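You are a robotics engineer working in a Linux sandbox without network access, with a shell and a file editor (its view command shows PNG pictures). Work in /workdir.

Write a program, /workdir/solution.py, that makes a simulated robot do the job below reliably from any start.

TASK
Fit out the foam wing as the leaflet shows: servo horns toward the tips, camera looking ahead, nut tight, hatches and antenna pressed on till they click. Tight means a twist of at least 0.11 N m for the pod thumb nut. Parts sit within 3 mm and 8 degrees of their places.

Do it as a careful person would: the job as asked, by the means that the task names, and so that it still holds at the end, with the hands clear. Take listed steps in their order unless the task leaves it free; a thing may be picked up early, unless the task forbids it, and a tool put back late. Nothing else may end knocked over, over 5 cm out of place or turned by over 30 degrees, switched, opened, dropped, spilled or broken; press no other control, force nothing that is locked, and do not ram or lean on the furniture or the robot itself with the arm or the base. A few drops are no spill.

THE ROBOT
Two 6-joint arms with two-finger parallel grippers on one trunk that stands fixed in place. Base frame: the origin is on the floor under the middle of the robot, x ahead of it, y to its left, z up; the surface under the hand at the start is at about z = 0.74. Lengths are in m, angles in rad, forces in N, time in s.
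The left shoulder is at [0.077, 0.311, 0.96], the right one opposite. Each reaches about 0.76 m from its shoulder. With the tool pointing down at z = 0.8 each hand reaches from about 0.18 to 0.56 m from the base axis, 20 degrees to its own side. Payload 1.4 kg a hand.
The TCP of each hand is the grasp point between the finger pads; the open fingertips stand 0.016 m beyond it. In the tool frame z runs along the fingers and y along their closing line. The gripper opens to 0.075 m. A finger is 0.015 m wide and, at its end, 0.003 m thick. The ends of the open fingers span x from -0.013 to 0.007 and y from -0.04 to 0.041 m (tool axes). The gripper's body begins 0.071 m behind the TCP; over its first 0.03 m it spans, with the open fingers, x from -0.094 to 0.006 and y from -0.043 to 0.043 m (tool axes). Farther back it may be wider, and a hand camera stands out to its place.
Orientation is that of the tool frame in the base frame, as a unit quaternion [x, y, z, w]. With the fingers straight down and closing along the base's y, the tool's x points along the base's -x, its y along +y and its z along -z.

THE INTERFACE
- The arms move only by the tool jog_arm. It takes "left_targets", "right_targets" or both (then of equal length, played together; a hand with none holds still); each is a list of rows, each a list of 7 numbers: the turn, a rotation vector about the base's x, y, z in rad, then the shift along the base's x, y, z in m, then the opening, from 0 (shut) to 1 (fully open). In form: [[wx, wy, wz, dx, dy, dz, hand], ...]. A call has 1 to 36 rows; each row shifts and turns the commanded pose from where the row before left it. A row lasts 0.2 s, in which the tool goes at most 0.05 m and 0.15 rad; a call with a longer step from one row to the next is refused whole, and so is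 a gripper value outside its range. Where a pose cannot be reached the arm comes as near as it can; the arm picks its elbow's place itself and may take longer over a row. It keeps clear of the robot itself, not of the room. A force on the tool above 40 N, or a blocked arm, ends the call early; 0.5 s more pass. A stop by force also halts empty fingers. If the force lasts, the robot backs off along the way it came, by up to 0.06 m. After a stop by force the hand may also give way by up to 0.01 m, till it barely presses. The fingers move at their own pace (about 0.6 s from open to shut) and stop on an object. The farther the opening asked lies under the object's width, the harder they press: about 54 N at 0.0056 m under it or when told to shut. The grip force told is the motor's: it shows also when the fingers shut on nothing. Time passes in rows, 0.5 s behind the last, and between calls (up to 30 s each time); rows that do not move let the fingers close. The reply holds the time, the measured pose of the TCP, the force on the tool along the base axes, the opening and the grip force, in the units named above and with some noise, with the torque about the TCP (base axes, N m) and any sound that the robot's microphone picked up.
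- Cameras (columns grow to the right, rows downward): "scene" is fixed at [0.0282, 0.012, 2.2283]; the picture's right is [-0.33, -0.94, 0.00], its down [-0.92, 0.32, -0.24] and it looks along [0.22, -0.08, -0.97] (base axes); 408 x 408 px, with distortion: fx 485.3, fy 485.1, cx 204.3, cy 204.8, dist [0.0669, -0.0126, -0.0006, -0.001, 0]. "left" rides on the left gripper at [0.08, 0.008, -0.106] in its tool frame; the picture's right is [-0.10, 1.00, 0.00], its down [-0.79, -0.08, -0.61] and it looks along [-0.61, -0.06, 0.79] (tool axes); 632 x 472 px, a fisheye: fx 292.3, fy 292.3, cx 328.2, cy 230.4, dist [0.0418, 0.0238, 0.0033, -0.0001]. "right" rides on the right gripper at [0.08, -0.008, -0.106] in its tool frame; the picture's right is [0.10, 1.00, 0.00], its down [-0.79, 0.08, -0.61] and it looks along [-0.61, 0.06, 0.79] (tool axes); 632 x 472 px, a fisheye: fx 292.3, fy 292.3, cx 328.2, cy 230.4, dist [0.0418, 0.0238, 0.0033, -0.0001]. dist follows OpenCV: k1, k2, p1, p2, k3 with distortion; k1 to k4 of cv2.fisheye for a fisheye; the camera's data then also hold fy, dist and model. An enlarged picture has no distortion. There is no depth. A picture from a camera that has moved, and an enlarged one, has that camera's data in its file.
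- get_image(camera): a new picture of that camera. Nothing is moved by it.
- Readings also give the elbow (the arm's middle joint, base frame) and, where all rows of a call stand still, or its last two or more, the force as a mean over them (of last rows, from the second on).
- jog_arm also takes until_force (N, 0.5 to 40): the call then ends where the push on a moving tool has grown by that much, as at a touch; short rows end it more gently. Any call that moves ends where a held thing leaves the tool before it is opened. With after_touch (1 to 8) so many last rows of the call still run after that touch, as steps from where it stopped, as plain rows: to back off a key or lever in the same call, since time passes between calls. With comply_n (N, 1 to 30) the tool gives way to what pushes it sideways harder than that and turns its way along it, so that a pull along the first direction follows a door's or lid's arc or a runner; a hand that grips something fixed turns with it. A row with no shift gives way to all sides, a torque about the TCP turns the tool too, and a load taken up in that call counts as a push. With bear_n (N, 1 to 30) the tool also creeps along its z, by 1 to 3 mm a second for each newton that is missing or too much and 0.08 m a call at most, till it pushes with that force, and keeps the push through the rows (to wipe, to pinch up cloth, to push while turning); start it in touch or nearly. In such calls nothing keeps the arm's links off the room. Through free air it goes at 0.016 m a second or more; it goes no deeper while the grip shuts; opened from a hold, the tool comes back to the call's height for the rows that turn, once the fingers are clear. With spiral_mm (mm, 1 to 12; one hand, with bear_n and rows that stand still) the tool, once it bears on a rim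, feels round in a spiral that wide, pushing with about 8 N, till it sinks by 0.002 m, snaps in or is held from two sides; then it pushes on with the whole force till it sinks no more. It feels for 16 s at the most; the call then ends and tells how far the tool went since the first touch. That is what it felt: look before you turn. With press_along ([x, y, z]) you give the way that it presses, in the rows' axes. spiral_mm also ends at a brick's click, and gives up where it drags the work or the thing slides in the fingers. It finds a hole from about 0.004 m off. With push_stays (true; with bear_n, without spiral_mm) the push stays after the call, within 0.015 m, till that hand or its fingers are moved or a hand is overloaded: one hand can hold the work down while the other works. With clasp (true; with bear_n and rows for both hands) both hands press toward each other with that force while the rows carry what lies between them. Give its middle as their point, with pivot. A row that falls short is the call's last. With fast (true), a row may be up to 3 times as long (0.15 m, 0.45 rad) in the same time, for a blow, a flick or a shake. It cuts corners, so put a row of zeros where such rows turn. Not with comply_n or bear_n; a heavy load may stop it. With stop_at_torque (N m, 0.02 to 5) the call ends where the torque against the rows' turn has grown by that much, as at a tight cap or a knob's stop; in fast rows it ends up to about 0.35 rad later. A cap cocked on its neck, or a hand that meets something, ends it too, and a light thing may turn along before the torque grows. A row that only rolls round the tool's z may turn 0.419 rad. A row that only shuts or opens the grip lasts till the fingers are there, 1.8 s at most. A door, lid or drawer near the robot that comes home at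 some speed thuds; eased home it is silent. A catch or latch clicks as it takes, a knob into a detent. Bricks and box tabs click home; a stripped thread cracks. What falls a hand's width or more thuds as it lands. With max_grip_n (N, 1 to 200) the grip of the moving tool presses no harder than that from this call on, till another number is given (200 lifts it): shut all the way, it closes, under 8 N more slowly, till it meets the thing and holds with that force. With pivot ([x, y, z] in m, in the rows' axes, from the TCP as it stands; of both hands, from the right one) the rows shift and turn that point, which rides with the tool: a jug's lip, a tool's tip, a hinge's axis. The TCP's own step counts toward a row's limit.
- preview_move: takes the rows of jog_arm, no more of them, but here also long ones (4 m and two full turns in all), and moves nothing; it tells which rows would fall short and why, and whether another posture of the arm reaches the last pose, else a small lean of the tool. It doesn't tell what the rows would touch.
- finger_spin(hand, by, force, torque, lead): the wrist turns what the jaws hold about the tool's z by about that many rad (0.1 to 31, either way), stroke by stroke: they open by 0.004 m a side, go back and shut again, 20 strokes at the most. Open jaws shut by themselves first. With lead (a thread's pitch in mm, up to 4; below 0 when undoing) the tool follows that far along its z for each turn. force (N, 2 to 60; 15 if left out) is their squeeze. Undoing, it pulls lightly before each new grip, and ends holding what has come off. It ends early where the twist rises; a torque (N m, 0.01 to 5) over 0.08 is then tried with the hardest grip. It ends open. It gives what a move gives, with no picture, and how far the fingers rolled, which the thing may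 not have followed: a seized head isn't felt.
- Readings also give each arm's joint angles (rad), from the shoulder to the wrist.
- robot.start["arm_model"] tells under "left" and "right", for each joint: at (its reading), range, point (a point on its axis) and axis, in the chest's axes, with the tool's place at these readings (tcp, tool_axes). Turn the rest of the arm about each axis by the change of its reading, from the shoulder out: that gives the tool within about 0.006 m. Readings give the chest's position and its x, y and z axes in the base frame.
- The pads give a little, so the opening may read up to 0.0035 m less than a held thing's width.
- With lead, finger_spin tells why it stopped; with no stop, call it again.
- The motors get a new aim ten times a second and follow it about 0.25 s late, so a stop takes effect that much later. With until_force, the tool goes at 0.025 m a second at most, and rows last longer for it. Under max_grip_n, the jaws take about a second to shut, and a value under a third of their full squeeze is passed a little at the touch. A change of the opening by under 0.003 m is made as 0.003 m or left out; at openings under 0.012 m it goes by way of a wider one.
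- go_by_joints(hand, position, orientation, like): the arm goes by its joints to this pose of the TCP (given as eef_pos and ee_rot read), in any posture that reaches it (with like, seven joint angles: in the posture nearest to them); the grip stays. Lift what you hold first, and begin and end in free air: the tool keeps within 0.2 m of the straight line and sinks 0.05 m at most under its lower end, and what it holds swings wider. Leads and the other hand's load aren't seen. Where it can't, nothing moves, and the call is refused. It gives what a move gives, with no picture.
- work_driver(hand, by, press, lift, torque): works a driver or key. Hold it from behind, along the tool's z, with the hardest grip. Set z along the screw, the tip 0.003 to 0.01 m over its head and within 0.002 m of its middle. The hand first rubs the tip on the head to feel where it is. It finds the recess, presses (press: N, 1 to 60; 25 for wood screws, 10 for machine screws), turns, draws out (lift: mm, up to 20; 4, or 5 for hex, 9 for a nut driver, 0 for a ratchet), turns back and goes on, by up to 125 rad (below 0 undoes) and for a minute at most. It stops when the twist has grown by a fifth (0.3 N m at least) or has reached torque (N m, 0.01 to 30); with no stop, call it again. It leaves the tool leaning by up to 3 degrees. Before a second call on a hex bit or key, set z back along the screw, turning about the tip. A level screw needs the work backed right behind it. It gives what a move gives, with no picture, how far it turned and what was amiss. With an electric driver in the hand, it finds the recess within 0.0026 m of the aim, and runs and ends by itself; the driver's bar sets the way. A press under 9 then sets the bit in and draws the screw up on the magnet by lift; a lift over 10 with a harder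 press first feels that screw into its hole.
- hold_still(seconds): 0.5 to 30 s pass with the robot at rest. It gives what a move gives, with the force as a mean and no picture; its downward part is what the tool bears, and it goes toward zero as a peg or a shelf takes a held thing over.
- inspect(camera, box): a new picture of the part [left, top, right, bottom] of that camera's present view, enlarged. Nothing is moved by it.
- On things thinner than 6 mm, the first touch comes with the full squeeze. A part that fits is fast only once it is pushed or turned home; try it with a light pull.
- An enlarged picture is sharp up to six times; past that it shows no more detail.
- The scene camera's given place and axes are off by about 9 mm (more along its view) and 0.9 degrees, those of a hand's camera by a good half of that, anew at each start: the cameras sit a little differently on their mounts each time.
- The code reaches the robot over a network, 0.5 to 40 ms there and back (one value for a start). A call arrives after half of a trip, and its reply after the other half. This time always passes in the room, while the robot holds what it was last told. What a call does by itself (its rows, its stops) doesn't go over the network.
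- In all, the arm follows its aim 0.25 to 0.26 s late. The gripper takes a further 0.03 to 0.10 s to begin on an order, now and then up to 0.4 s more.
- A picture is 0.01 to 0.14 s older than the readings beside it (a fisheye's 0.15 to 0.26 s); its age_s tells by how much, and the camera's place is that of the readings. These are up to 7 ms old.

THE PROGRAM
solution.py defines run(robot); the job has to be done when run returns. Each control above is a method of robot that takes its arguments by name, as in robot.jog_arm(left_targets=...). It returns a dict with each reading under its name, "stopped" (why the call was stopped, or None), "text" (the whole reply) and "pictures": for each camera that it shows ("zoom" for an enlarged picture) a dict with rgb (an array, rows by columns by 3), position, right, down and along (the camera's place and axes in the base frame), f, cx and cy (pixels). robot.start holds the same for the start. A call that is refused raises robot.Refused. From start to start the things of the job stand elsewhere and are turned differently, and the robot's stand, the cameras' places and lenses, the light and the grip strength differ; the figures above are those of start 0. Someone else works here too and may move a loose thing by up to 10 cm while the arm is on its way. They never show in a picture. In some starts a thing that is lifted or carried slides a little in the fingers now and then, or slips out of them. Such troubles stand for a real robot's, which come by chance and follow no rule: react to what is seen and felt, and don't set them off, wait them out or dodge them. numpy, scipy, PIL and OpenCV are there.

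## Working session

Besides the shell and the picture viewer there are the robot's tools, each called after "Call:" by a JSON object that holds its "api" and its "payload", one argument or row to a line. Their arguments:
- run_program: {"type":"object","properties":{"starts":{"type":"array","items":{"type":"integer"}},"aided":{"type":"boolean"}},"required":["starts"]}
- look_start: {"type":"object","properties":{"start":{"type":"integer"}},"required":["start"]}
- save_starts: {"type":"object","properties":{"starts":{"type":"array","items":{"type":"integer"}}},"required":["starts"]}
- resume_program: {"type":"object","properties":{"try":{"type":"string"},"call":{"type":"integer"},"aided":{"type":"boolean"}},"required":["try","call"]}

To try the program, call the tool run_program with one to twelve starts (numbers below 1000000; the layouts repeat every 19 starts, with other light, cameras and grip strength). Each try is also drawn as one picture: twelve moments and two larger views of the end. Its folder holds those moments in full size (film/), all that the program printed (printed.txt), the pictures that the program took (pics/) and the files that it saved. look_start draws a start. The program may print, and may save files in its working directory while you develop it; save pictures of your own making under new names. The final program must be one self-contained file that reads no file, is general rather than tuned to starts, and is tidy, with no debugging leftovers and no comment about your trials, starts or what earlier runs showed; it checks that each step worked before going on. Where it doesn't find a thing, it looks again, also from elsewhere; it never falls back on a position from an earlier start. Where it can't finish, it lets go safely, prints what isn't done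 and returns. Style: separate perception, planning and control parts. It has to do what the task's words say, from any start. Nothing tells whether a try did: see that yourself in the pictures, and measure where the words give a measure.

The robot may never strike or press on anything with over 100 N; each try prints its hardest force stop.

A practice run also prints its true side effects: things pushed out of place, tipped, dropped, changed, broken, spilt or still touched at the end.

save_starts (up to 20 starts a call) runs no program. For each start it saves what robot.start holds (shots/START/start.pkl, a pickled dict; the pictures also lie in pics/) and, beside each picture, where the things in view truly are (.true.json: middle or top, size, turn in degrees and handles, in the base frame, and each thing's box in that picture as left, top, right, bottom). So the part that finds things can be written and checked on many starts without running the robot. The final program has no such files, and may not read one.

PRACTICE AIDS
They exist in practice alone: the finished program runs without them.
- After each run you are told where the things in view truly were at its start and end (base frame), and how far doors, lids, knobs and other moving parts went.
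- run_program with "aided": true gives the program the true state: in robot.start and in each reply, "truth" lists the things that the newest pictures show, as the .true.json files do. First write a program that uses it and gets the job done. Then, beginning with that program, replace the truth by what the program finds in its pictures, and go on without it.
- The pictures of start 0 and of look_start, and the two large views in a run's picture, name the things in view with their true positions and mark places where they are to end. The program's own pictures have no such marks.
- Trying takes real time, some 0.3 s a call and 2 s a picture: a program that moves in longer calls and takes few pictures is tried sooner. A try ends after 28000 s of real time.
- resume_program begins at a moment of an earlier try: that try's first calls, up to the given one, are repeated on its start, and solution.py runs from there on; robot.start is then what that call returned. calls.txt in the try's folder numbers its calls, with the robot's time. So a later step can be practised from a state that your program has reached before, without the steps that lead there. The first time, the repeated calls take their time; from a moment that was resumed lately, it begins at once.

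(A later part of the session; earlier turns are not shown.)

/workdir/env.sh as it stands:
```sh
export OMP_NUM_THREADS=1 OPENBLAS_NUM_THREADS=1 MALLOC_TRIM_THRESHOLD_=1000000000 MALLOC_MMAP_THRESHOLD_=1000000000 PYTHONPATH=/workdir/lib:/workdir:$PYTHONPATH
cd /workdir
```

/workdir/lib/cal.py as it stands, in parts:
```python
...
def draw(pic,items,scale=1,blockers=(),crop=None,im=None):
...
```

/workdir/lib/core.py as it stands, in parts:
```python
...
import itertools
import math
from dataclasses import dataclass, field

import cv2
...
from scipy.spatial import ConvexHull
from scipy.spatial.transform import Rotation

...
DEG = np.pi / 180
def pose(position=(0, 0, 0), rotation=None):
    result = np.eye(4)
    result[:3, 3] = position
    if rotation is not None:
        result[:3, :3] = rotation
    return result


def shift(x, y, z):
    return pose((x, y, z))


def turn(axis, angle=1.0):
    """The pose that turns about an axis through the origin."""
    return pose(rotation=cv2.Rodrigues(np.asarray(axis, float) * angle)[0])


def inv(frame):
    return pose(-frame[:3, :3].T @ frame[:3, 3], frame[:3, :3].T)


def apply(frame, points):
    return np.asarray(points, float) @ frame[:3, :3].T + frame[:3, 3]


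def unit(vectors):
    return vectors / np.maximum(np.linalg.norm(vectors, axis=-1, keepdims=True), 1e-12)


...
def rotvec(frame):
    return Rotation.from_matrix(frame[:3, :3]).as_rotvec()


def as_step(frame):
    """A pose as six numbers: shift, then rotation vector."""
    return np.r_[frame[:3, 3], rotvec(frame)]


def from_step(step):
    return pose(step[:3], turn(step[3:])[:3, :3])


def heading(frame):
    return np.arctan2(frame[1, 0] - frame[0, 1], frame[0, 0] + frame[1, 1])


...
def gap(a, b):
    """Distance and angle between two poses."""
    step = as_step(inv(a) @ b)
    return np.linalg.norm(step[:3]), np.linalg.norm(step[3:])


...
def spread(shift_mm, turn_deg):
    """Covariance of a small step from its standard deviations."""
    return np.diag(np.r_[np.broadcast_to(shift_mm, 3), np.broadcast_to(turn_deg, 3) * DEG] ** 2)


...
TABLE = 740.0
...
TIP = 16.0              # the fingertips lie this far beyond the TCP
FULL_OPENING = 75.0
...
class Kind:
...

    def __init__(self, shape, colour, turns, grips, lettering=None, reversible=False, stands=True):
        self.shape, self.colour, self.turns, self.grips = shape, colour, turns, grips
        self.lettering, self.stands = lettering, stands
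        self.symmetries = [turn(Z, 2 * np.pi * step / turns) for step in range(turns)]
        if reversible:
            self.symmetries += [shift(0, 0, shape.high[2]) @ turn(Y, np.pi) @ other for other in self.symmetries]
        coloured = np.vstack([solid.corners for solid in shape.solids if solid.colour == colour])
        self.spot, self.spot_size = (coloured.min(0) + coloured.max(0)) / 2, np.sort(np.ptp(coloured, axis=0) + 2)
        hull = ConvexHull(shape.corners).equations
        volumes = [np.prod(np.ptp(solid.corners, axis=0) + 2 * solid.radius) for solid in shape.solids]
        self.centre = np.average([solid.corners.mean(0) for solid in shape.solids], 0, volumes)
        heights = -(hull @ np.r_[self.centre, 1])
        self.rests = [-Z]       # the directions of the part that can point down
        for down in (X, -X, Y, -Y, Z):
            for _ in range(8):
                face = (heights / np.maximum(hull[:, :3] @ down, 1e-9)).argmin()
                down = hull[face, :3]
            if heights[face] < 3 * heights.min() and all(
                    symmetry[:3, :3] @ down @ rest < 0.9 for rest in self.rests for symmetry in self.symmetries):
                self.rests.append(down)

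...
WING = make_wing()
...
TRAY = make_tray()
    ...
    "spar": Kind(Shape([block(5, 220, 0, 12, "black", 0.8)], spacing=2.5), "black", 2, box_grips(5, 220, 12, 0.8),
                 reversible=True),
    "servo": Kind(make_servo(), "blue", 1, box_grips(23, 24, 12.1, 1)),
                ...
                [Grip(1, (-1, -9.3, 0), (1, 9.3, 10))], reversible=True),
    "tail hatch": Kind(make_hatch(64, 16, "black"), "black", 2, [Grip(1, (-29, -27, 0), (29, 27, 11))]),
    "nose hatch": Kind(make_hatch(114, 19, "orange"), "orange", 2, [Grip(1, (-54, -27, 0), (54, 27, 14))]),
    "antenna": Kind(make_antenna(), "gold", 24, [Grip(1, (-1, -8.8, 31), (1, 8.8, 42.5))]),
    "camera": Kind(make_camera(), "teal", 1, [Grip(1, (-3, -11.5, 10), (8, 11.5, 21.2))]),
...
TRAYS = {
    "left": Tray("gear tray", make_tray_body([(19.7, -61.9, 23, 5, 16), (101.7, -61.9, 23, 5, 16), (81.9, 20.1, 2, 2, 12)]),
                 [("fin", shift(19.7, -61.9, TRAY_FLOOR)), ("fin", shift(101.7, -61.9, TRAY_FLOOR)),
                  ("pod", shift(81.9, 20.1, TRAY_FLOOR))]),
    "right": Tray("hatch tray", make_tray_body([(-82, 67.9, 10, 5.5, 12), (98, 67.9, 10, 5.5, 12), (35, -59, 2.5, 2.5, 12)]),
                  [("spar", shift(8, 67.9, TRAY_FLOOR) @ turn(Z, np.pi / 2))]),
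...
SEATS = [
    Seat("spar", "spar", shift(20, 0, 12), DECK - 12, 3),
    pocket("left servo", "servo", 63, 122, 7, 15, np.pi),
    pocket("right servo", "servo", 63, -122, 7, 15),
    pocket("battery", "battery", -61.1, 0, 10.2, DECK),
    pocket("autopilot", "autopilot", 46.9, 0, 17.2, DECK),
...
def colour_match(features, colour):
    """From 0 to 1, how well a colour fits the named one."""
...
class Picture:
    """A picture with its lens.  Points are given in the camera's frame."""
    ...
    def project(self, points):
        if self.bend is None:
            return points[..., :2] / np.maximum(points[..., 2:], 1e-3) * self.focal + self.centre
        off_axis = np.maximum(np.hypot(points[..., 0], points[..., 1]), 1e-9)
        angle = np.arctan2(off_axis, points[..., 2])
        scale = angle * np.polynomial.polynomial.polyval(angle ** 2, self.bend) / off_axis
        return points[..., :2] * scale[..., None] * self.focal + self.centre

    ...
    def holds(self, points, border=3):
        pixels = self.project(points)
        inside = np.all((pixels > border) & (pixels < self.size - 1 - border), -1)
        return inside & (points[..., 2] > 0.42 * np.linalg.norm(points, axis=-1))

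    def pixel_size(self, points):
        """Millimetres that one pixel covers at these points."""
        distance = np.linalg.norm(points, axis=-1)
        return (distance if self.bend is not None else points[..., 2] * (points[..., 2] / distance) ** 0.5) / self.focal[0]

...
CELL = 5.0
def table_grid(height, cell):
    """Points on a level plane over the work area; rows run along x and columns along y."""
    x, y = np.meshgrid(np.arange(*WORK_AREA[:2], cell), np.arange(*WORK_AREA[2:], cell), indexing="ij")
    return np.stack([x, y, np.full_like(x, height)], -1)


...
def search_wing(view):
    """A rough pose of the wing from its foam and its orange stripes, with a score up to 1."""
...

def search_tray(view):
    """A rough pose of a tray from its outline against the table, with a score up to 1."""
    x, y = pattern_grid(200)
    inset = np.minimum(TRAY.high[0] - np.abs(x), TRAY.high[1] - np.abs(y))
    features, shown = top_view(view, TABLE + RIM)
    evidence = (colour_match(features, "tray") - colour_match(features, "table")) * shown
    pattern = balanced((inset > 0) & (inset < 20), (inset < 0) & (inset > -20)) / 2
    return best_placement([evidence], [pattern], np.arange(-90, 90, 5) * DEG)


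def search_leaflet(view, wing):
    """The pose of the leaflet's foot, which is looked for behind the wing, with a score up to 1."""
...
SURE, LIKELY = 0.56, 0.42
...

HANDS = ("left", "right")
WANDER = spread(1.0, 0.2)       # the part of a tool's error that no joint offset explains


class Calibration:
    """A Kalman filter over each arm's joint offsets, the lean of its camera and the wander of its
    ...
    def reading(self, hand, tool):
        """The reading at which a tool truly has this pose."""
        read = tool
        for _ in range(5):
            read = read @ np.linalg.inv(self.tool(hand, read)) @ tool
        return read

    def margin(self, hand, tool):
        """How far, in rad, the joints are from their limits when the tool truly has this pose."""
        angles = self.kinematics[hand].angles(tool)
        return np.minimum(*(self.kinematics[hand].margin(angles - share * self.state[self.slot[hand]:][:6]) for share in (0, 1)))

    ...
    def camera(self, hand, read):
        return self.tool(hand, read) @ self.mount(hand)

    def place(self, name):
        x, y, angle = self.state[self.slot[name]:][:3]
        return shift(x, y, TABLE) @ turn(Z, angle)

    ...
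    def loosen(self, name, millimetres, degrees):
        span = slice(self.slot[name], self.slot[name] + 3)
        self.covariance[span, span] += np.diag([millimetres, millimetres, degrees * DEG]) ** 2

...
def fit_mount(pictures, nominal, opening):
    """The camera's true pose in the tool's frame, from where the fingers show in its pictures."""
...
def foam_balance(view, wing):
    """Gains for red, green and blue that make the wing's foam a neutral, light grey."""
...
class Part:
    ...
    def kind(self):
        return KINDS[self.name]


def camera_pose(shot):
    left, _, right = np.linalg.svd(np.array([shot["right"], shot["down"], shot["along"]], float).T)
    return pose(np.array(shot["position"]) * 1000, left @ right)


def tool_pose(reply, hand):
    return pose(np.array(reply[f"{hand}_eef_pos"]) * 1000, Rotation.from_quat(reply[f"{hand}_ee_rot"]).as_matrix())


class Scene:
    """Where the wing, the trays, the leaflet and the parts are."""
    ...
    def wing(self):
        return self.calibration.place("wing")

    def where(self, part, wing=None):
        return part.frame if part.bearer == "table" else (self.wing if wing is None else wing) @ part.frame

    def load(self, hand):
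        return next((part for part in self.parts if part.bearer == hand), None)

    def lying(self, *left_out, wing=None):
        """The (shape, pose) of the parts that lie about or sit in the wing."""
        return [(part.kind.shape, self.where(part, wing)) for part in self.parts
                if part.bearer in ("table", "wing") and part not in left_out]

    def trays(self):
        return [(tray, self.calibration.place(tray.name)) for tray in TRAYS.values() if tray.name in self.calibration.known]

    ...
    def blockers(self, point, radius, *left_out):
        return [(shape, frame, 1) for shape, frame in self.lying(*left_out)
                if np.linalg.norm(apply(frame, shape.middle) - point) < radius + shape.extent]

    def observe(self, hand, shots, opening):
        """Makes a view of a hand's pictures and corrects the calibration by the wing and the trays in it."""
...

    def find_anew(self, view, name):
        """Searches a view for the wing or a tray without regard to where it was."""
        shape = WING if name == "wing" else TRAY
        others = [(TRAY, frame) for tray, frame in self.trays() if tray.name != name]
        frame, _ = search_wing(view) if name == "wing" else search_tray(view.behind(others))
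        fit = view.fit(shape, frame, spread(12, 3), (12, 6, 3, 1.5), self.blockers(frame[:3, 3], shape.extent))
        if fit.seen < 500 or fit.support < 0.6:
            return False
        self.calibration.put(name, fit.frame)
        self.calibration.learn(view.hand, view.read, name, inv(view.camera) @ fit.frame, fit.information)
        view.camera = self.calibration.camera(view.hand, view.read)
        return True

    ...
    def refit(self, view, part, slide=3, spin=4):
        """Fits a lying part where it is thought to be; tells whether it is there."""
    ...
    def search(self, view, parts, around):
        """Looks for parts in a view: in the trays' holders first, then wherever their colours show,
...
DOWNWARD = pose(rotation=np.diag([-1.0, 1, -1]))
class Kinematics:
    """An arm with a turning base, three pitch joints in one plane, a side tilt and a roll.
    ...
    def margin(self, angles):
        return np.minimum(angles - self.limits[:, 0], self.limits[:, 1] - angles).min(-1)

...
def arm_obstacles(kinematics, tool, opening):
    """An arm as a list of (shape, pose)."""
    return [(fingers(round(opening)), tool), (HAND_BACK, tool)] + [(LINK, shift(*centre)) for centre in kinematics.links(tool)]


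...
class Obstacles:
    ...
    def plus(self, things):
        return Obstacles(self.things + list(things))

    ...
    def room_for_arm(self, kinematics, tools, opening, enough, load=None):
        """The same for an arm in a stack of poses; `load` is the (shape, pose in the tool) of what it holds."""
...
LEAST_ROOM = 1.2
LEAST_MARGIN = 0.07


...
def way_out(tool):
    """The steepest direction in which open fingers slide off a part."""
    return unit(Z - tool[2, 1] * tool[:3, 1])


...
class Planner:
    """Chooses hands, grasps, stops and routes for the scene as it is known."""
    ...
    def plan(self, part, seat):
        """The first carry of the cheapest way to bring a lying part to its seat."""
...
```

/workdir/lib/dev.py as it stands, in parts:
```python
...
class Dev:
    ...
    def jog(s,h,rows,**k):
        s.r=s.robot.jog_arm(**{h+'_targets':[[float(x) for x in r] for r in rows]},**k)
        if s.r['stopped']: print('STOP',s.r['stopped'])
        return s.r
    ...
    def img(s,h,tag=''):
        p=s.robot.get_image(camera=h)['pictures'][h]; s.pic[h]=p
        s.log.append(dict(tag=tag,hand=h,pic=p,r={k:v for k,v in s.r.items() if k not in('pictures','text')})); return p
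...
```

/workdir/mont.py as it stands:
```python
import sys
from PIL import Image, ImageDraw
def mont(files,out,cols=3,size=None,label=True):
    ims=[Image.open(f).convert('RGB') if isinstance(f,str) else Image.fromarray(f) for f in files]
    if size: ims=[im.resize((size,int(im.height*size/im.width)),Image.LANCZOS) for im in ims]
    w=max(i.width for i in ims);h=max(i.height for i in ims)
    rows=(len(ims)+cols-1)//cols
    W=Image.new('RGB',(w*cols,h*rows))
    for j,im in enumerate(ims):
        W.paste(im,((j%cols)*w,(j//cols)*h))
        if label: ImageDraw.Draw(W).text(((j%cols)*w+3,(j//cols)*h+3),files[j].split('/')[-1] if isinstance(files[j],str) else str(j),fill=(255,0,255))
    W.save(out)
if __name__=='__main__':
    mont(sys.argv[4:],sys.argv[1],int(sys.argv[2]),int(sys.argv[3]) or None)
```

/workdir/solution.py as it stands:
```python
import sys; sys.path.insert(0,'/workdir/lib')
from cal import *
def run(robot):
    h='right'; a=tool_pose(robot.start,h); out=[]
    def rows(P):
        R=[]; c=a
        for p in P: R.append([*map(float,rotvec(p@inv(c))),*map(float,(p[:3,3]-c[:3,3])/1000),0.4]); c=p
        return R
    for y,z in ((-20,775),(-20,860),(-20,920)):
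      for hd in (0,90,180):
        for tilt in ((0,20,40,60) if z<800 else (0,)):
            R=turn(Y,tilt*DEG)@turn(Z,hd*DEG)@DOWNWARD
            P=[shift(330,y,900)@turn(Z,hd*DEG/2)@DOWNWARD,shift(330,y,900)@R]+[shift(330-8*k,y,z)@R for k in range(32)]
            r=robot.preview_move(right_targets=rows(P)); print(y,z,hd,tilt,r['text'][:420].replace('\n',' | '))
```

```bash
cd /workdir; source env.sh; cat runs/007_start0/solution.py; tail -15 lib/fingercal.py; python3 - <<'E'
from cal import *
for i in range(0,19,2):
    r=pickle.load(open(f'shots/{i}/start.pkl','rb')); print(i,r['left_eef_pos'],r['right_eef_pos'],r['left_ee_rot'],r['chest position'])
print({k:v for k,v in r['pictures']['left'].items() if k!='rgb'})
E
```

```text
import sys; sys.path.insert(0,'/workdir/lib')
from dev import *
def run(robot):
    d=Dev(robot)
    rng=np.random.default_rng(int(robot.start['left_eef_pos'][0]*1e4))
    w=[t for t in robot.start['truth'] if t['name']=='foam wing'][0]; c=np.array(w['centre'])
    d.move('left',(0.28,0.38,0.97),DOWN); d.move('right',(0.28,-0.42,0.97),DOWN)
    truth={}
    for h,sg in (('right',-1),('left',1)):
        y=c[1]+sg*0.35
        for k,(p,yaw) in enumerate((((0.28,y,0.97),0),((c[0]+0.03,y,0.92),0),((0.33,c[1]+sg*0.08,0.95),0))):
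            d.move(h,p,Rz(yaw)@DOWN); d.jog(h,[[0]*6+[1]]); d.img(h,f'survey {h}{k}')
            if k==0: d.box(h,[170,20,490,260],f'survey {h}{k} z')
            if k==1: d.box(h,[190,0,470,230],f'survey {h}{k} z')
        base=np.array([0.06,sg*0.3]); n=0
        while n<9:
            p=np.array([c[0]+rng.uniform(-0.12,0.08),c[1]+sg*rng.uniform(-0.1,0.22),rng.uniform(0.84,0.92)])
            if abs(p[1]-c[1])>0.13 and sg>0: p[2]=max(p[2],0.88)
            rad=np.arctan2(p[1]-base[1],p[0]-base[0]); yaw=rad+rng.uniform(-1.6,1.6)
            tilt=rng.uniform(-0.6,0.3) if n%3==2 else 0
            R=Rz(yaw)@Ry(tilt)@DOWN
            wr=p-0.24*R[:,2]
            if not 0.22<np.linalg.norm(wr[:2]-base)<0.49 or p[0]<0.24 or wr[0]<0.2: continue
            aim=p[:2]-0.0*R[:2,0]
            p0,R0=d.pose(h)
            if Rot.from_matrix(R@R0.T).magnitude()>2.6: continue
            d.move(h,p,R); d.jog(h,[[0]*6+[1]]); d.img(h,f'cal {h}{n}'); n+=1
        p0,_=d.pose(h); d.move(h,(0.3,p0[1],0.96),Rz(-sg*0.6)@DOWN)
        d.move(h,(0.28,sg*0.4,0.97),DOWN)
    d.save()
        sh=make(P,(w,0)); best=None; A=adjoint(inv(NOM[h])); cov=A@spread(3.5,0.4)@A.T
        for d in [(0,0,0),(4,0,0),(-4,0,0),(0,4,0),(0,-4,0)]:
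            f=fit_shape(pics,sh,shift(*d)@NOM[h],cov,[5,3,1.5],prior=NOM[h])
            if best is None or f.support>best.support: best=f
        return best.frame,cov
    f,cov=first([Picture(L[79]['pic'])],'right',74.9); P.update({f'm{k}':v for k,v in enumerate(as_step(inv(NOM['right'])@f))})
    for i in (79,81,83,85): obs.append(dict(pics=[Picture(L[j]['pic']) for j in (i,i+1)],frame=NOM['right'],prior=NOM['right'],cov=spread(0.01,0.001),key=(L[i]['r']['right_gripper_width']*1000,1),h='right'))
    for i in range(19):
        l=survey_log(i)
        for h in ('left','right'):
            e=[x for x in l if x['tag']==f'cal {h}0'][0]; pics=[Picture(e['pic'])]; f,cov=first(pics,h,74.9)
            obs.append(dict(pics=pics,frame=f,prior=NOM[h],cov=cov,key=(74.9,0),h=h))
    p=bundle(make,P,SIG,obs,[2,1.5,1,1]); pickle.dump((p,NOM,[(o['h'],o['frame']) for o in obs[4:]]),open('fingercal.pkl','wb'))
    E=np.array([as_step(NOM[o['h']]@inv(o['frame']))*[1,1,1,57.3,57.3,57.3] for o in obs[4:]]); print(E[:8]); print(E[::2].mean(0),E[1::2].mean(0),E.std(0))
    mont([draw(obs[i]['pics'][-1],[(make(p,obs[i]['key']),obs[i]['frame'])]) for i in (0,2,3)]+[draw(obs[i]['pics'][0],[(make(p,obs[i]['key']),obs[i]['frame'])],2)[200:832,320:952] for i in (6,9,12)],'v/a.png',3,520)
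0 [0.2678, 0.4576, 0.9838] [0.2987, -0.1488, 0.9854] [-0.001, 1.0, 0.005, 0.001] [-0.0001, -0.0, 0.96]
2 [0.2837, 0.4318, 1.0169] [0.3523, -0.1772, 0.96] [0.0, 1.0, 0.007, 0.002] [-0.0001, -0.0002, 0.9602]
4 [0.3091, 0.1211, 0.9609] [0.2684, -0.4502, 0.9905] [0.001, 1.0, 0.002, -0.005] [0.0001, -0.0001, 0.9601]
6 [0.2306, 0.5003, 0.9604] [0.2871, -0.4245, 0.9577] [-0.003, 1.0, 0.007, -0.001] [-0.0001, -0.0001, 0.96]
8 [0.2243, 0.5054, 0.9599] [0.2917, -0.4171, 0.9951] [0.0, 1.0, 0.007, -0.001] [0.0, -0.0001, 0.9601]
10 [0.3152, 0.1118, 0.9609] [0.306, -0.1324, 0.9608] [0.0, 1.0, -0.004, 0.003] [-0.0001, 0.0001, 0.9601]
12 [0.2378, 0.4899, 1.0034] [0.2682, -0.0511, 0.9606] [-0.001, 1.0, 0.006, 0.0] [0.0002, -0.0, 0.9601]
14 [0.3138, 0.1139, 0.961] [0.3436, -0.1933, 0.9604] [0.002, 1.0, -0.006, 0.003] [-0.0, -0.0001, 0.9599]
16 [0.3103, 0.1217, 0.9611] [0.2512, -0.1049, 1.0186] [0.001, 1.0, -0.003, 0.0] [-0.0, -0.0, 0.9599]
18 [0.3141, 0.3104, 0.9609] [0.2714, -0.0103, 0.9609] [0.003, 1.0, -0.001, 0.0] [-0.0, -0.0001, 0.9601]
{'position': array([0.24, 0.32, 1.07]), 'right': array([ 0.1 ,  0.99, -0.  ]), 'down': array([ 0.79, -0.08,  0.61]), 'along': array([ 0.61, -0.06, -0.79]), 'f': 292.3, 'cx': 328.2, 'cy': 230.4, 'fy': 292.3, 'dist': array([ 0.04,  0.02,  0.  , -0.  ]), 'model': 'fisheye', 'age_s': 0.215}
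```

```bash
cd /workdir; source env.sh; python3 - <<'E'
s=open('src/i_plan.py').read().rstrip('\n')+'\n'
s+='''
    def route(self, hand, start, goal, opening, others):
        """Poses that lead a hand and its load from start to goal clear of everything, or None."""
        kinematics, part = self.calibration.kinematics[hand], self.scene.load(hand)
        obstacles, load = self.obstacles().plus(others), part and (part.kind.shape, part.frame)
        ends = kinematics.angles(np.array([start, goal]))
        choices = [ends[:0]]
        for level in (TABLE + 110, TABLE + 160, TABLE + 220):
            lifted = np.array([shift(0, 0, max(level - end[2, 3], 0)) @ end for end in (start, goal)])
            choices.append(np.clip(kinematics.angles(lifted), *(kinematics.limits + (0.08, -0.08)).T))
        hub = kinematics.angles(shift(*kinematics.base + (340, 0, 0)) @ DOWNWARD)
        hubs = np.where([True, False, False, False, False, True], ends, hub)
        choices += [np.array([choices[2][0], *hubs, choices[2][1]]), hubs]
        best = (-np.inf, None)
        for vias in choices:
            corners = np.vstack([ends[0], vias, ends[1]])
            angles = np.vstack([corners[:1]] + [np.linspace(a, b, math.ceil(np.abs(b - a).max() / 0.05) + 1)[1:]
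                                                for a, b in zip(corners, corners[1:])])
            tools = kinematics.tool(angles)
            room = obstacles.room_for_arm(kinematics, tools, opening, CRUISE_ROOM, load)
            along = np.r_[0, np.cumsum(np.linalg.norm(np.diff(tools[:, :3, 3], axis=0), axis=1))]
            needed = np.minimum(min(room[0], 0.6 * room[0]) + 0.15 * along, 0.6 * room[-1] + 0.15 * (along[-1] - along))
            spare = (room - np.minimum(needed, CRUISE_ROOM - 1)).min()
            if spare >= 0:
                return np.array([*tools[1:-1], goal])
            if room.min() >= min(room[0], room[-1], 6) and spare > best[0]:
                best = spare, np.array([*tools[1:-1], goal])
        return best[1]

    def viewpoint(self, hand, target, distance, others, used=()):
        """A pose from which the hand's camera sees a point from above, unlike the views used so far."""
        kinematics, mount = self.calibration.kinematics[hand], self.calibration.mounts[hand]
        bearing = math.atan2(*(target - kinematics.base)[1::-1])
        tools, costs = [], []
        for swing, pitch, slant in itertools.product(np.arange(-100, 101, 25), (-40, -20, 0, 15), (20, 40)):
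            rotation = (turn(Z, bearing + swing * DEG) @ turn(Y, pitch * DEG) @ DOWNWARD)[:3, :3]
            sight = rotation @ (-math.sin(slant * DEG), 0, math.cos(slant * DEG))
            tools.append(pose(target - distance * sight - rotation @ mount[:3, 3], rotation))
            alike = max((math.exp(-(np.linalg.norm(sight - other) / 0.45) ** 2) for other in used), default=0)
            costs.append(4 * (1 + sight[2]) + abs(swing) / 250 + abs(pitch) / 100 + 3 * alike)
        tools, part = np.array(tools), self.scene.load(hand)
        room = self.obstacles().plus(others).room_for_arm(kinematics, tools, FULL_OPENING, CRUISE_ROOM,
                                                          part and (part.kind.shape, part.frame))
        costs = np.where((self.calibration.margin(hand, tools) > 0.1) & (room >= CRUISE_ROOM), costs, np.inf)
        return tools[costs.argmin()] if np.isfinite(costs.min()) else None

    def parking(self, hand):
        """Where a hand waits, out of the other's way."""
        return shift(*self.calibration.kinematics[hand].base) @ turn(Z, SIDE[hand] * 45 * DEG) @ shift(290, 0, 0) @ DOWNWARD


'''
s=s.replace("LEAST_MARGIN = 0.07\n","CRUISE_ROOM = 25.0\nLEAST_MARGIN = 0.07\n")
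open('src/i_plan.py','w').write(s)
s=open('src/f_calibration.py').read()
s=s.replace('HANDS = ("left", "right")\n','HANDS = ("left", "right")\nSIDE = {"left": 1, "right": -1}\n')
open('src/f_calibration.py','w').write(s)
s=open('src/a_base.py').read()
s=s.replace("import math\n","import math\nimport time\n")
open('src/a_base.py','w').write(s)
s=open('src/g_scene.py').read()
old=s[s.index('    def find_anew('):s.index('        fit = view.fit(shape, frame, spread(12, 3)')]
new='''    def find_anew(self, view, name, side=0):
        """Searches a view for the wing, or for a tray on one side of it, without regard to where it was."""
        shape = WING if name == "wing" else TRAY
        frame, _ = search_wing(view) if name == "wing" else search_tray(view, self.wing, side)
'''
s=s.replace(old,new)
open('src/g_scene.py','w').write(s)
s=open('src/e_search.py').read()
s=s.replace('''def search_tray(view):
    """A rough pose of a tray from its outline against the table, with a score up to 1."""''','''def search_tray(view, wing, side):
    """A rough pose of a tray on one side of the wing from its outline, with a score up to 1."""''')
s=s.replace('''    evidence = (colour_match(features, "tray") - colour_match(features, "table")) * shown
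''','''    shown &= side * apply(inv(wing), table_grid(TABLE, CELL))[..., 1] > 0
    evidence = (colour_match(features, "tray") - colour_match(features, "table")) * shown
''')
open('src/e_search.py','w').write(s)
E
cat > src/j_arm.py <<'E'
# ======================================================================================
# Control: the arms and their cameras
# ======================================================================================


class Trouble(Exception):
    """A step did not work as planned."""


class Rig:
    """The robot, with what is known of it and of the scene."""

    def __init__(self, robot):
        self.robot, self.reply = robot, robot.start
        chest = np.array(robot.start["chest position"])
        kinematics = {hand: Kinematics(robot.start["arm_model"][hand], chest) for hand in HANDS}
        mounts = {hand: inv(tool_pose(robot.start, hand)) @ camera_pose(robot.start["pictures"][hand]) for hand in HANDS}
        self.calibration = Calibration(kinematics, dict(mounts), ["wing"] + [tray.name for tray in TRAYS.values()])
        self.scene = Scene(self.calibration, mounts)
        self.planner = Planner(self.scene)
        self.arms = {hand: Arm(self, hand, Picture(robot.start["pictures"][hand])) for hand in HANDS}

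    def call(self, control, **arguments):
        try:
            reply = getattr(self.robot, control)(**arguments)
        except self.robot.Refused as refusal:
            raise Trouble(f"{control} was refused: {refusal}") from refusal
        if "left_eef_pos" in reply:
            self.reply = reply
        return reply


class Arm:
    """One arm.  Poses are true ones; the calibration turns them into what the motors read."""
    ROW_SHIFT, ROW_TURN, MOST_ROWS = 45.0, 0.14, 36

    def __init__(self, rig, hand, lens):
        self.rig, self.hand, self.lens = rig, hand, lens
        self.opening = FULL_OPENING     # as last asked for

    @property
    def other(self):
        return next(arm for arm in self.rig.arms.values() if arm is not self)

    @property
    def read(self):
        return tool_pose(self.rig.reply, self.hand)

    @property
    def tool(self):
        return self.rig.calibration.tool(self.hand, self.read)

    @property
    def width(self):
        return 1000 * self.rig.reply[f"{self.hand}_gripper_width"]

    @property
    def force(self):
        return np.array(self.rig.reply[f"{self.hand}_contact_force"])

    def as_obstacles(self):
        part = self.rig.scene.load(self.hand)
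        load = [(part.kind.shape, self.tool @ part.frame)] if part else []
        return arm_obstacles(self.rig.calibration.kinematics[self.hand], self.tool, self.width) + load

    def jog(self, steps, **options):
        """Sends steps (shift, rotation vector) as rows; tells why they were stopped, if they were."""
        rows = [[*map(float, step[3:]), *(float(value) / 1000 for value in step[:3]), self.opening / FULL_OPENING] for step in steps]
        for first in range(0, len(rows), self.MOST_ROWS):
            reply = self.rig.call("jog_arm", **{f"{self.hand}_targets": rows[first:first + self.MOST_ROWS]}, **options)
            if reply["stopped"]:
                return reply["stopped"]
        return None

    def steps_through(self, tools, stride=ROW_SHIFT):
        """Even steps from where the arm is through a list of poses."""
        reads = np.array([self.read, *self.rig.calibration.reading(self.hand, np.array(tools))])
        turns = Rotation.from_matrix(reads[:, :3, :3])
        effort = np.maximum(np.linalg.norm(np.diff(reads[:, :3, 3], axis=0), axis=1) / stride,
                            (turns[1:] * turns[:-1].inv()).magnitude() / self.ROW_TURN)
        along = np.r_[0, np.cumsum(effort + 1e-6)]
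        marks = np.linspace(0, along[-1], math.ceil(along[-1]) + 1)
        places, turns = np.c_[[np.interp(marks, along, column) for column in reads[:, :3, 3].T]].T, Slerp(along, turns)(marks)
        return np.c_[np.diff(places, axis=0), (turns[1:] * turns[:-1].inv()).as_rotvec()]

    def move(self, *tools, stride=ROW_SHIFT, **options):
        return self.jog(self.steps_through(tools, stride), **options)

    def settle(self, tool, tolerance, tries=3):
        """Corrects the arm's place until the fingertips are within a tolerance of where they should be."""
        for _ in range(tries):
            distance, angle = gap(self.tool @ shift(0, 0, TIP), tool @ shift(0, 0, TIP))
            if distance < tolerance and angle < 0.02 * tolerance:
                break
            self.move(tool)

    def travel(self, goal):
        """Goes to a pose by a route that is clear of everything."""
        if max(gap(self.tool, goal) * np.array([1, 100])) < 4:
            return
        route = self.rig.planner.route(self.hand, self.tool, goal, max(self.width, self.opening), self.other.as_obstacles())
        if route is None:
            raise Trouble(f"there is no free way for the {self.hand} arm")
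        stopped = self.move(*route)
        if stopped or max(gap(self.tool, goal) * np.array([1, 100])) > 25:
            raise Trouble(f"the {self.hand} arm did not arrive: {stopped or 'it fell short'}")

    def park(self):
        self.travel(self.rig.planner.parking(self.hand))

    def set_opening(self, opening, **options):
        self.opening = float(np.clip(opening, 0, FULL_OPENING))
        self.jog([np.zeros(6)], **options)

    def shoot(self, *focuses):
        """A picture, and an enlarged one of each (point, radius)."""
        time.sleep(0.35)        # pictures are older than the readings
        shots = [self.rig.call("get_image", camera=self.hand)["pictures"][self.hand]]
        back = inv(self.rig.calibration.camera(self.hand, self.read))
        for point, radius in focuses:
            local = apply(back, point)
            if self.lens.holds(local):
                half = int(np.clip(radius / self.lens.pixel_size(local), 53, 200))
                centre = np.clip(self.lens.project(local), half, self.lens.size - half).astype(int)
                box = [*(centre - half).tolist(), *(centre + half).tolist()]
                shots.insert(0, self.rig.call("inspect", camera=self.hand, box=box)["pictures"]["zoom"])
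        return shots

    def look(self, *focuses):
        return self.rig.scene.observe(self.hand, self.shoot(*focuses), self.width)

    def look_at(self, point, distance, focuses, used=()):
        """Goes to where the camera sees a point well and looks; gives None if there is no such place."""
        for farther in (1, 1.25, 1.6):
            tool = self.rig.planner.viewpoint(self.hand, point, distance * farther, self.other.as_obstacles(), used)
            if tool is not None:
                self.travel(tool)
                return self.look(*focuses)
        return None


E
sed -i 's/from scipy.spatial.transform import Rotation/from scipy.spatial.transform import Rotation, Slerp/' src/a_base.py
cat > src/k_job.py <<'E'
# ======================================================================================
# Control: the job
# ======================================================================================


def focus_on(kind, frame, border=12):
    return apply(frame, kind.shape.middle), kind.shape.extent + border


class Job:
    def __init__(self, rig):
        self.rig, self.arms, self.scene, self.planner = rig, rig.arms, rig.scene, rig.planner

    # ---- finding things

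    def survey(self):
        """Calibrates both hands and finds the wing, the leaflet, the trays and the parts."""
        self.arms["right"].park()
        for arm in self.arms.values():
            arm.other.park()
            self.calibrate(arm)
            self.survey_tray(arm)

    def calibrate(self, arm):
        scene, calibration, hand = self.scene, self.rig.calibration, arm.hand
        for y, swing in ((60, 10), (-60, 25), (160, -10), (160, 35)):
            arm.travel(shift(290, SIDE[hand] * y, 960) @ turn(Z, -SIDE[hand] * swing * DEG) @ DOWNWARD)
            shots = arm.shoot((apply(arm.tool, (-10, 0, 0)), 55))
            calibration.mounts[hand], support = fit_mount([Picture(shot) for shot in shots], scene.nominal_mounts[hand], round(arm.width))
            view = scene.observe(hand, shots, arm.width)
            if support > 0.5 and (scene.wing_seen or scene.find_anew(view, "wing")):
                scene.balance[hand] = foam_balance(view, scene.wing)
                if scene.leaflet is None:
                    scene.leaflet, _ = search_leaflet(view, scene.wing)
                return
        raise Trouble(f"the {hand} camera does not find the wing")

    def survey_tray(self, arm):
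        scene, name, used = self.scene, TRAYS[arm.hand].name, []
        centre = apply(scene.wing, (0, SIDE[arm.hand] * 340, 0))
        for _ in range(3):
            view = arm.look_at(centre, 310, [(centre + 75 * way * X, 110) for way in (-1, 1)], used)
            used.append(unit(centre - view.camera[:3, 3]))
            if name in self.rig.calibration.known or scene.find_anew(view, name, SIDE[arm.hand]):
                centre = self.rig.calibration.place(name)[:3, 3]
                parts = [part for part in scene.parts if part.kind.tray == arm.hand]
                scene.search(view, parts, centre)
                if all(part.score > LIKELY for part in parts):
                    return

    # ---- taking a part

    def choose(self, seat):
        """The part for a seat and its next carry."""
        parts = [part for part in self.scene.parts if part.name == seat.kind and part.bearer == "table"]
        if not parts:
            raise Trouble(f"no {seat.kind} was found")
        carry, part = min(((self.planner.plan(part, seat), part) for part in parts), key=lambda pair: pair[0].cost)
        if not carry.take:
            raise Trouble(f"there is no way to bring the {seat.kind} to its place")
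        return part, carry

    def take(self, part, hold):
        """Looks at a part from close by and picks it up; tells whether it still lay as planned."""
        arm, planned = self.arms[hold.hand], hold.frame
        arm.other.park()
        arm.opening = hold.opening
        arm.travel(shift(*35 * way_out(hold.tool)) @ hold.tool @ shift(0, 0, -20))
        view = arm.look(focus_on(part.kind, planned))
        if not self.scene.refit(view, part, 4, 5):
            raise Trouble(f"the {part.name} is not where it was")
        hold.frame = self.scene.where(part)
        if max(gap(hold.frame, planned) * np.array([1, 60])) > 9:
            return False
        arm.move(shift(*14 * way_out(hold.tool)) @ hold.tool, stride=20)
        arm.move(hold.tool, stride=8)
        arm.settle(hold.tool, 1.5, 2)
        arm.set_opening(0)
        if not -4 < arm.width - hold.width < 2:
            raise Trouble(f"the fingers did not close on the {part.name}")
        planned, found = inv(hold.symmetry @ hold.grasp), inv(arm.tool) @ hold.frame
        slip = as_step(found @ inv(planned)) * (1, 0, 1, 0, 1, 0)
        part.bearer, part.frame = hold.hand, from_step(slip) @ planned
        arm.move(shift(0, 0, 40) @ arm.tool, stride=15)
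        return True

    # ---- leaving a part

    def hover(self, arm, part, frame, height):
        """The tool's pose that holds the part at a height over a pose."""
        return shift(0, 0, height) @ frame @ inv(part.frame)

    def offset(self, arm, part, frame):
        """How the held part lies relative to a pose, as a step in that pose's axes."""
        return as_step(inv(frame) @ arm.tool @ part.frame)

    def insert(self, part, seat, hold, spin):
        arm = self.arms[hold.hand]

        def target():
            return self.scene.wing @ seat.frame @ spin

        arm.travel(self.hover(arm, part, target(), seat.rim + 25))
        for attempt in range(8):
            if attempt == 0:
                arm.look(focus_on(part.kind, arm.tool @ part.frame))
            arm.move(self.hover(arm, part, target(), seat.rim + 4), stride=10)
            arm.look(focus_on(part.kind, arm.tool @ part.frame))
            for _ in range(4):
                if np.linalg.norm(self.offset(arm, part, target())[:2]) < 0.5:
                    break
                arm.move(self.hover(arm, part, target(), seat.rim + 3))
            arm.move(self.hover(arm, part, target(), hold.short - 1), stride=3)
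            arm.look(focus_on(part.kind, arm.tool @ part.frame))
            if abs(self.offset(arm, part, target())[2]) < seat.rim - 2.5:
                break
            self.rig.calibration.loosen("wing", 1, 0.3)
            arm.move(shift(0, 0, 8) @ arm.tool, stride=4)
        arm.set_opening(hold.opening)
        part.bearer, part.frame, part.seat = "wing", seat.frame @ spin, seat
        self.rig.calibration.loosen("wing", 2, 0.6)
        arm.move(shift(*45 * way_out(arm.tool)) @ arm.tool, stride=15)
        view = arm.look(focus_on(part.kind, target()))
        self.scene.refit(view, part)

    def set_down(self, part, hold):
        arm = self.arms[hold.hand]
        arm.travel(self.hover(arm, part, hold.frame, 30))
        arm.look(focus_on(part.kind, arm.tool @ part.frame))
        arm.move(self.hover(arm, part, hold.frame, 6), stride=10)
        arm.move(self.hover(arm, part, hold.frame, -1.5), stride=3)
        arm.set_opening(hold.opening + 3)
        part.bearer, part.frame = "table", hold.frame
        arm.move(shift(*45 * way_out(arm.tool)) @ arm.tool, stride=15)

    def fit(self, seat):
        for _ in range(6):
            part, carry = self.choose(seat)
            if not self.take(part, carry.take):
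                continue
            spin = carry.leave.symmetry @ inv(carry.take.symmetry)
            if carry.goal == "table":
                carry.leave.frame = carry.leave.frame @ spin
                self.set_down(part, carry.leave)
            else:
                self.insert(part, seat, carry.leave, spin)
                return


def run(robot):
    job = Job(Rig(robot))
    job.survey()
    for seat in SEATS:
        job.fit(seat)
E
python3 - <<'E'
s=open('/workdir/src/c_catalogue.py').read()
s=s.replace('''    def __init__(self, shape, colour, turns, grips, lettering=None, reversible=False, stands=True):''','''    def __init__(self, shape, colour, turns, grips, lettering=None, reversible=False, stands=True, tray="left"):''')
s=s.replace("self.lettering, self.stands = lettering, stands","self.lettering, self.stands, self.tray = lettering, stands, tray")
s=s.replace("reversible=True),",'reversible=True, tray="right"),')
s=s.replace("(29, 27, 11))]),",'(29, 27, 11))], tray="right"),').replace("(54, 27, 14))]),",'(54, 27, 14))], tray="right"),').replace("(1, 8.8, 42.5))]),",'(1, 8.8, 42.5))], tray="right"),')
open('/workdir/src/c_catalogue.py','w').write(s)
E
cat > lib/devrun.py <<'E'
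"""development wrapper: logging, annotated pictures, checkpoints"""
import core, os, traceback, glob, resource
from cal import *
from core import Rig, Arm, Job
T0=time.time(); ST=dict(calls=0,t=0,n=0,rig=None,verbose=True)
def log(*a): print(f"[{ST['calls']} {ST['t']:.0f}s]",*a,flush=True)
def f6(s): return '('+' '.join(f'{x:.1f}' for x in s[:3])+' | '+' '.join(f'{x/DEG:.1f}' for x in s[3:])+')'
def f3(s): return '('+' '.join(f'{x:.1f}' for x in s)+')'
def wrap_method(cls,name):
    def deco(fn):
        orig=getattr(cls,name); setattr(cls,name,lambda self,*a,**k:fn(orig,self,*a,**k))
    return deco
@wrap_method(Rig,'call')
def _(orig,rig,control,**k):
    ST['calls']+=1; r=orig(rig,control,**k)
    if 't' in r: ST['t']=r['t']
    if 'truth' in r: ST['truth']=r['truth']
    if control not in('get_image','inspect'):
        h=k.get('hand') or ('left' if 'left_targets' in k else 'right'); a=rig.arms[h]; rows=np.array(k.get(h+'_targets',[[0]*7]))
        extra=[l for l in r['text'].split('\n') if not l.startswith(('left_','right_','t:','chest','truth'))]
        p=rig.scene.load(h); rel=''
        if ST.get('seat') and 'wing' in rig.calibration.known and p: rel=' rel '+f6(as_step(inv(rig.scene.wing@ST['seat'].frame)@a.tool@p.frame@min(p.kind.symmetries,key=lambda s:gap(rig.scene.wing@ST['seat'].frame,a.tool@p.frame@s)[1])))
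        log(h[0].upper(),control[:6] if control!='jog_arm' else f'{len(rows)}r',f3(rows[:,3:6].sum(0)*1000),'->',f3(a.tool[:3,3]),'F',f3(a.force),f'w{a.width:.1f}'+rel,{x:y for x,y in k.items() if 'targets' not in x} or '',' '.join(extra)[:400])
    return r
def snapshot(view,scene,tag=''):
    items=[(WING,scene.wing)]*('wing' in scene.calibration.known)+[(TRAY,f) for _,f in scene.trays()]+scene.lying()
    items=[(s,inv(view.camera)@f) for s,f in items]; p=scene.load(view.hand); ims=[]
    for pic in view.pictures:
        im=draw(pic,items,1,view.blockers)
        own=[(b[0],b[1]) for b in view.blockers]
        im=draw(pic,own[:1],1,view.blockers[1:],im=im); im=draw(pic,own[1:],1,view.blockers[:1],im=im)
        ims.append(np.pad(im,((0,632-im.shape[0]),(0,632-im.shape[1]),(0,0))) if im.shape[0]<632 else im[:632,:632])
    os.makedirs('an',exist_ok=True); cv2.imwrite(f"an/{ST['calls']:04d}{tag}.jpg",np.hstack(ims)[...,::-1],[cv2.IMWRITE_JPEG_QUALITY,88])
@wrap_method(Scene,'observe')
def _(orig,scene,hand,shots,opening):
    p=scene.load(hand); before=p and p.frame; C=scene.calibration; read=camera_pose(shots[-1])@inv(scene.nominal_mounts[hand]); rel0=inv(scene.wing)@C.tool(hand,read)
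    os.makedirs('obs',exist_ok=True); pickle.dump((scene,hand,[{k:v for k,v in s.items() if k!='rgb'}|{'rgb':cv2.imencode('.png',s['rgb'])[1]} for s in shots],opening),open(f"obs/{ST['calls']:04d}.pkl",'wb'))
    v=orig(scene,hand,shots,opening); rel1=inv(scene.wing)@C.tool(hand,read); ST['view']=v
    log('look',hand[0].upper(),'wing' if scene.wing_seen else 'NO WING',f6(np.r_[rel1[:3,3]-rel0[:3,3],rotvec(rel1@inv(rel0))]),*(['load %.2f'%p.score,f6(as_step(p.frame@inv(before)))] if p else []))
    if ST['verbose']: snapshot(v,scene)
    return v
@wrap_method(Scene,'refit')
def _(orig,scene,view,part,*a,**k):
    b=scene.where(part); ok=orig(scene,view,part,*a,**k); log('refit',part.name,ok,f6(as_step(inv(b)@scene.where(part))),f3(scene.where(part)[:3,3]))
    if ST['verbose']: snapshot(view,scene)
    return ok
@wrap_method(Scene,'search')
def _(orig,scene,view,parts,*a,**k):
    t=time.time(); orig(scene,view,parts,*a,**k); log('search %.0fs'%(time.time()-t),' '.join(f"{p.name[:5]}:{p.score:.2f}"+('*' if p.bearer and p.frame[2,2]<0.95 else '') for p in parts)); snapshot(view,scene)
def tl(h): return '%s tilt %.0f head %.0f open %.0f short %.1f'%(h.hand,np.arccos(-h.tool[2,2])/DEG,heading(h.tool@inv(DOWNWARD))/DEG,h.opening,h.short)
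@wrap_method(Planner,'plan')
def _(orig,pl,part,seat,*a,**k):
    t=time.time(); c=orig(pl,part,seat,*a,**k)
    log('plan %.1fs'%(time.time()-t),seat.name,c.goal,'%.1f'%c.cost,*([tl(c.take),'>',tl(c.leave),'tip',f3(apply(c.take.grasp,(0,0,TIP))),'w',c.take.width] if c.take else [])); return c
def checkpoint(job,tag):
    rig=job.rig; robot,rig.robot=rig.robot,None; reply=rig.reply; rig.reply={k:v for k,v in reply.items() if k!='pictures'}
    os.makedirs('cp',exist_ok=True); pickle.dump(job,open(f"cp/{ST['calls']:04d}_{tag.replace(' ','_')}.pkl",'wb')); rig.robot=robot
    log('=====',tag,'real %.0fs cpu %.0fs mem %d'%(time.time()-T0,time.process_time(),resource.getrusage(0).ru_maxrss/1024))
@wrap_method(Job,'fit')
def _(orig,job,seat,*a,**k):
    checkpoint(job,seat.name); ST['seat']=seat; return orig(job,seat,*a,**k)
def resume(robot,path):
    job=pickle.load(open(path,'rb')); job.rig.robot=robot; ST['calls']=int(os.path.basename(path)[:4])
    if 'left_eef_pos' in robot.start: job.rig.reply=robot.start
    for p in job.scene.parts:
        if p.seat: p.seat=next(s for s in SEATS if s.name==p.seat.name)
    return job
def seat(name): return next(s for s in SEATS if s.name==name)
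E
cat > solution.py <<'E'
import sys; sys.path[:0]=['/workdir/lib','/workdir']
import os; os.environ['OMP_NUM_THREADS']=os.environ['OPENBLAS_NUM_THREADS']='1'
from devrun import *
def run(robot):
    job=Job(Rig(robot)); job.survey()
    for s in SEATS[:4]: job.fit(s)
    checkpoint(job,'end')
E
python3 build.py; python3 -c "import devrun"
```

```text
(no output)
```

Call:
{"api": "run_program", "payload": {
  "starts": [0],
  "aided": true
}}

```text
start 0: the program crashed; ended at 38 s after 17 calls; force stops 0; side effects: none; picture: runs/011_start0/film.png
truly, at the start (base frame, m): foam wing middle [0.391, -0.112, 0.758], turned -89.0 degrees; carbon spar middle [0.407, -0.394, 0.75], turned -2.0 degrees; wing battery middle [0.314, 0.284, 0.756], turned -93.0 degrees; radio receiver middle [0.283, 0.213, 0.751], turned 99.0 degrees; autopilot module middle [0.394, 0.28, 0.752], turned -93.0 degrees; motor driver middle [0.335, 0.223, 0.751], turned -93.0 degrees; wing camera middle [0.449, 0.215, 0.757], turned -93.0 degrees; satellite receiver middle [0.391, 0.218, 0.752], turned -93.0 degrees; video transmitter middle [0.452, 0.277, 0.755], turned -93.0 degrees; servo middle [0.293, 0.171, 0.756], turned -93.0 degrees; servo middle [0.349, 0.168, 0.756], turned -93.0 degrees; wing fin middle [0.424, 0.167, 0.783], turned -93.0 degrees; wing fin middle [0.505, 0.162, 0.783], turned -93.0 degrees; motor pod middle [0.505, 0.244, 0.759], turned -93.0 degrees; nose hatch middle [0.335, -0.452, 0.753], turned -92.0 degrees; tail hatch middle [0.462, -0.457, 0.752], turned -92.0 degrees
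truly, at the end (base frame, m): foam wing middle [0.391, -0.112, 0.758], turned -89.0 degrees; carbon spar middle [0.407, -0.394, 0.75], turned -2.0 degrees; wing battery middle [0.314, 0.284, 0.756], turned -93.0 degrees; radio receiver middle [0.283, 0.213, 0.751], turned 99.0 degrees; autopilot module middle [0.394, 0.28, 0.752], turned -93.0 degrees; motor driver middle [0.335, 0.223, 0.751], turned -93.0 degrees; wing camera middle [0.449, 0.215, 0.757], turned -93.0 degrees; satellite receiver middle [0.391, 0.218, 0.752], turned -93.0 degrees; video transmitter middle [0.452, 0.277, 0.755], turned -93.0 degrees; servo middle [0.293, 0.171, 0.756], turned -93.0 degrees; servo middle [0.349, 0.168, 0.756], turned -93.0 degrees; wing fin middle [0.424, 0.167, 0.783], turned -93.0 degrees; wing fin middle [0.505, 0.162, 0.783], turned -93.0 degrees; motor pod middle [0.505, 0.244, 0.759], turned -93.0 degrees; nose hatch middle [0.335, -0.452, 0.753], turned -92.0 degrees; tail hatch middle [0.462, -0.457, 0.752], turned -92.0 degrees
ine 1808, in call
    reply = getattr(self.robot, control)(**arguments)
           ~~~~~~~~~~~~^^
Refused: 3.0533333333333332 is not a number from 0 to 1

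The above exception was the direct cause of the following exception:

Traceback (most recent call last):
  File "solution.py", line 6, in run
    for s in SEATS[:4]: job.fit(s)
                        ~~~~~~~^^^
  File "/workdir/lib/devrun.py", line 11, in <lambda>
    orig=getattr(cls,name); setattr(cls,name,lambda self,*a,**k:fn(orig,self,*a,**k))
                                                                ~~^^^^^^^^^^^^^^^^^^
  File "/workdir/lib/devrun.py", line 61, in _
    checkpoint(job,seat.name); ST['seat']=seat; return orig(job,seat,*a,**k)
                                                       ~~~~^^^^^^^^^^^^^^^^^
  File "/workdir/lib/core.py", line 2063, in fit
    if not self.take(part, carry.take):
           ~~~~~~~~~^^^^^^^^^^^^^^^^^^
  File "/workdir/lib/core.py", line 1992, in take
    arm.travel(shift(*35 * way_out(hold.tool)) @ hold.tool @ shift(0, 0, -20))
    ~~~~~~~~~~^^^^^^^^^^^^^^^^^^^^^^^^^^^^^^^^^^^^^^^^^^^^^^^^^^^^^^^^^^^^^^^^
  File "/workdir/lib/core.py", line 1887, in travel
    stopped = self.move(*route)
  File "/workdir/lib/core.py", line 1870, in move
    return self.jog(self.steps_through(tools, stride), **options)
           ~~~~~~~~^^^^^^^^^^^^^^^^^^^^^^^^^^^^^^^^^^^^^^^^^^^^^^
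  File "/workdir/lib/core.py", line 1853, in jog
    reply = self.rig.call("jog_arm", **{f"{self.hand}_targets": rows[first:first + self.MOST_ROWS]}, **options)
  File "/workdir/lib/devrun.py", line 11, in <lambda>
    orig=getattr(cls,name); setattr(cls,name,lambda self,*a,**k:fn(orig,self,*a,**k))
                                                                ~~^^^^^^^^^^^^^^^^^^
  File "/workdir/lib/devrun.py", line 15, in _
    ST['calls']+=1; r=orig(rig,control,**k)
                      ~~~~^^^^^^^^^^^^^^^^^
  File "/workdir/lib/core.py", line 1810, in call
    raise Trouble(f"{control} was refused: {refusal}") from refusal
core.Trouble: jog_arm was refused: 3.0533333333333332 is not a number from 0 to 1
```

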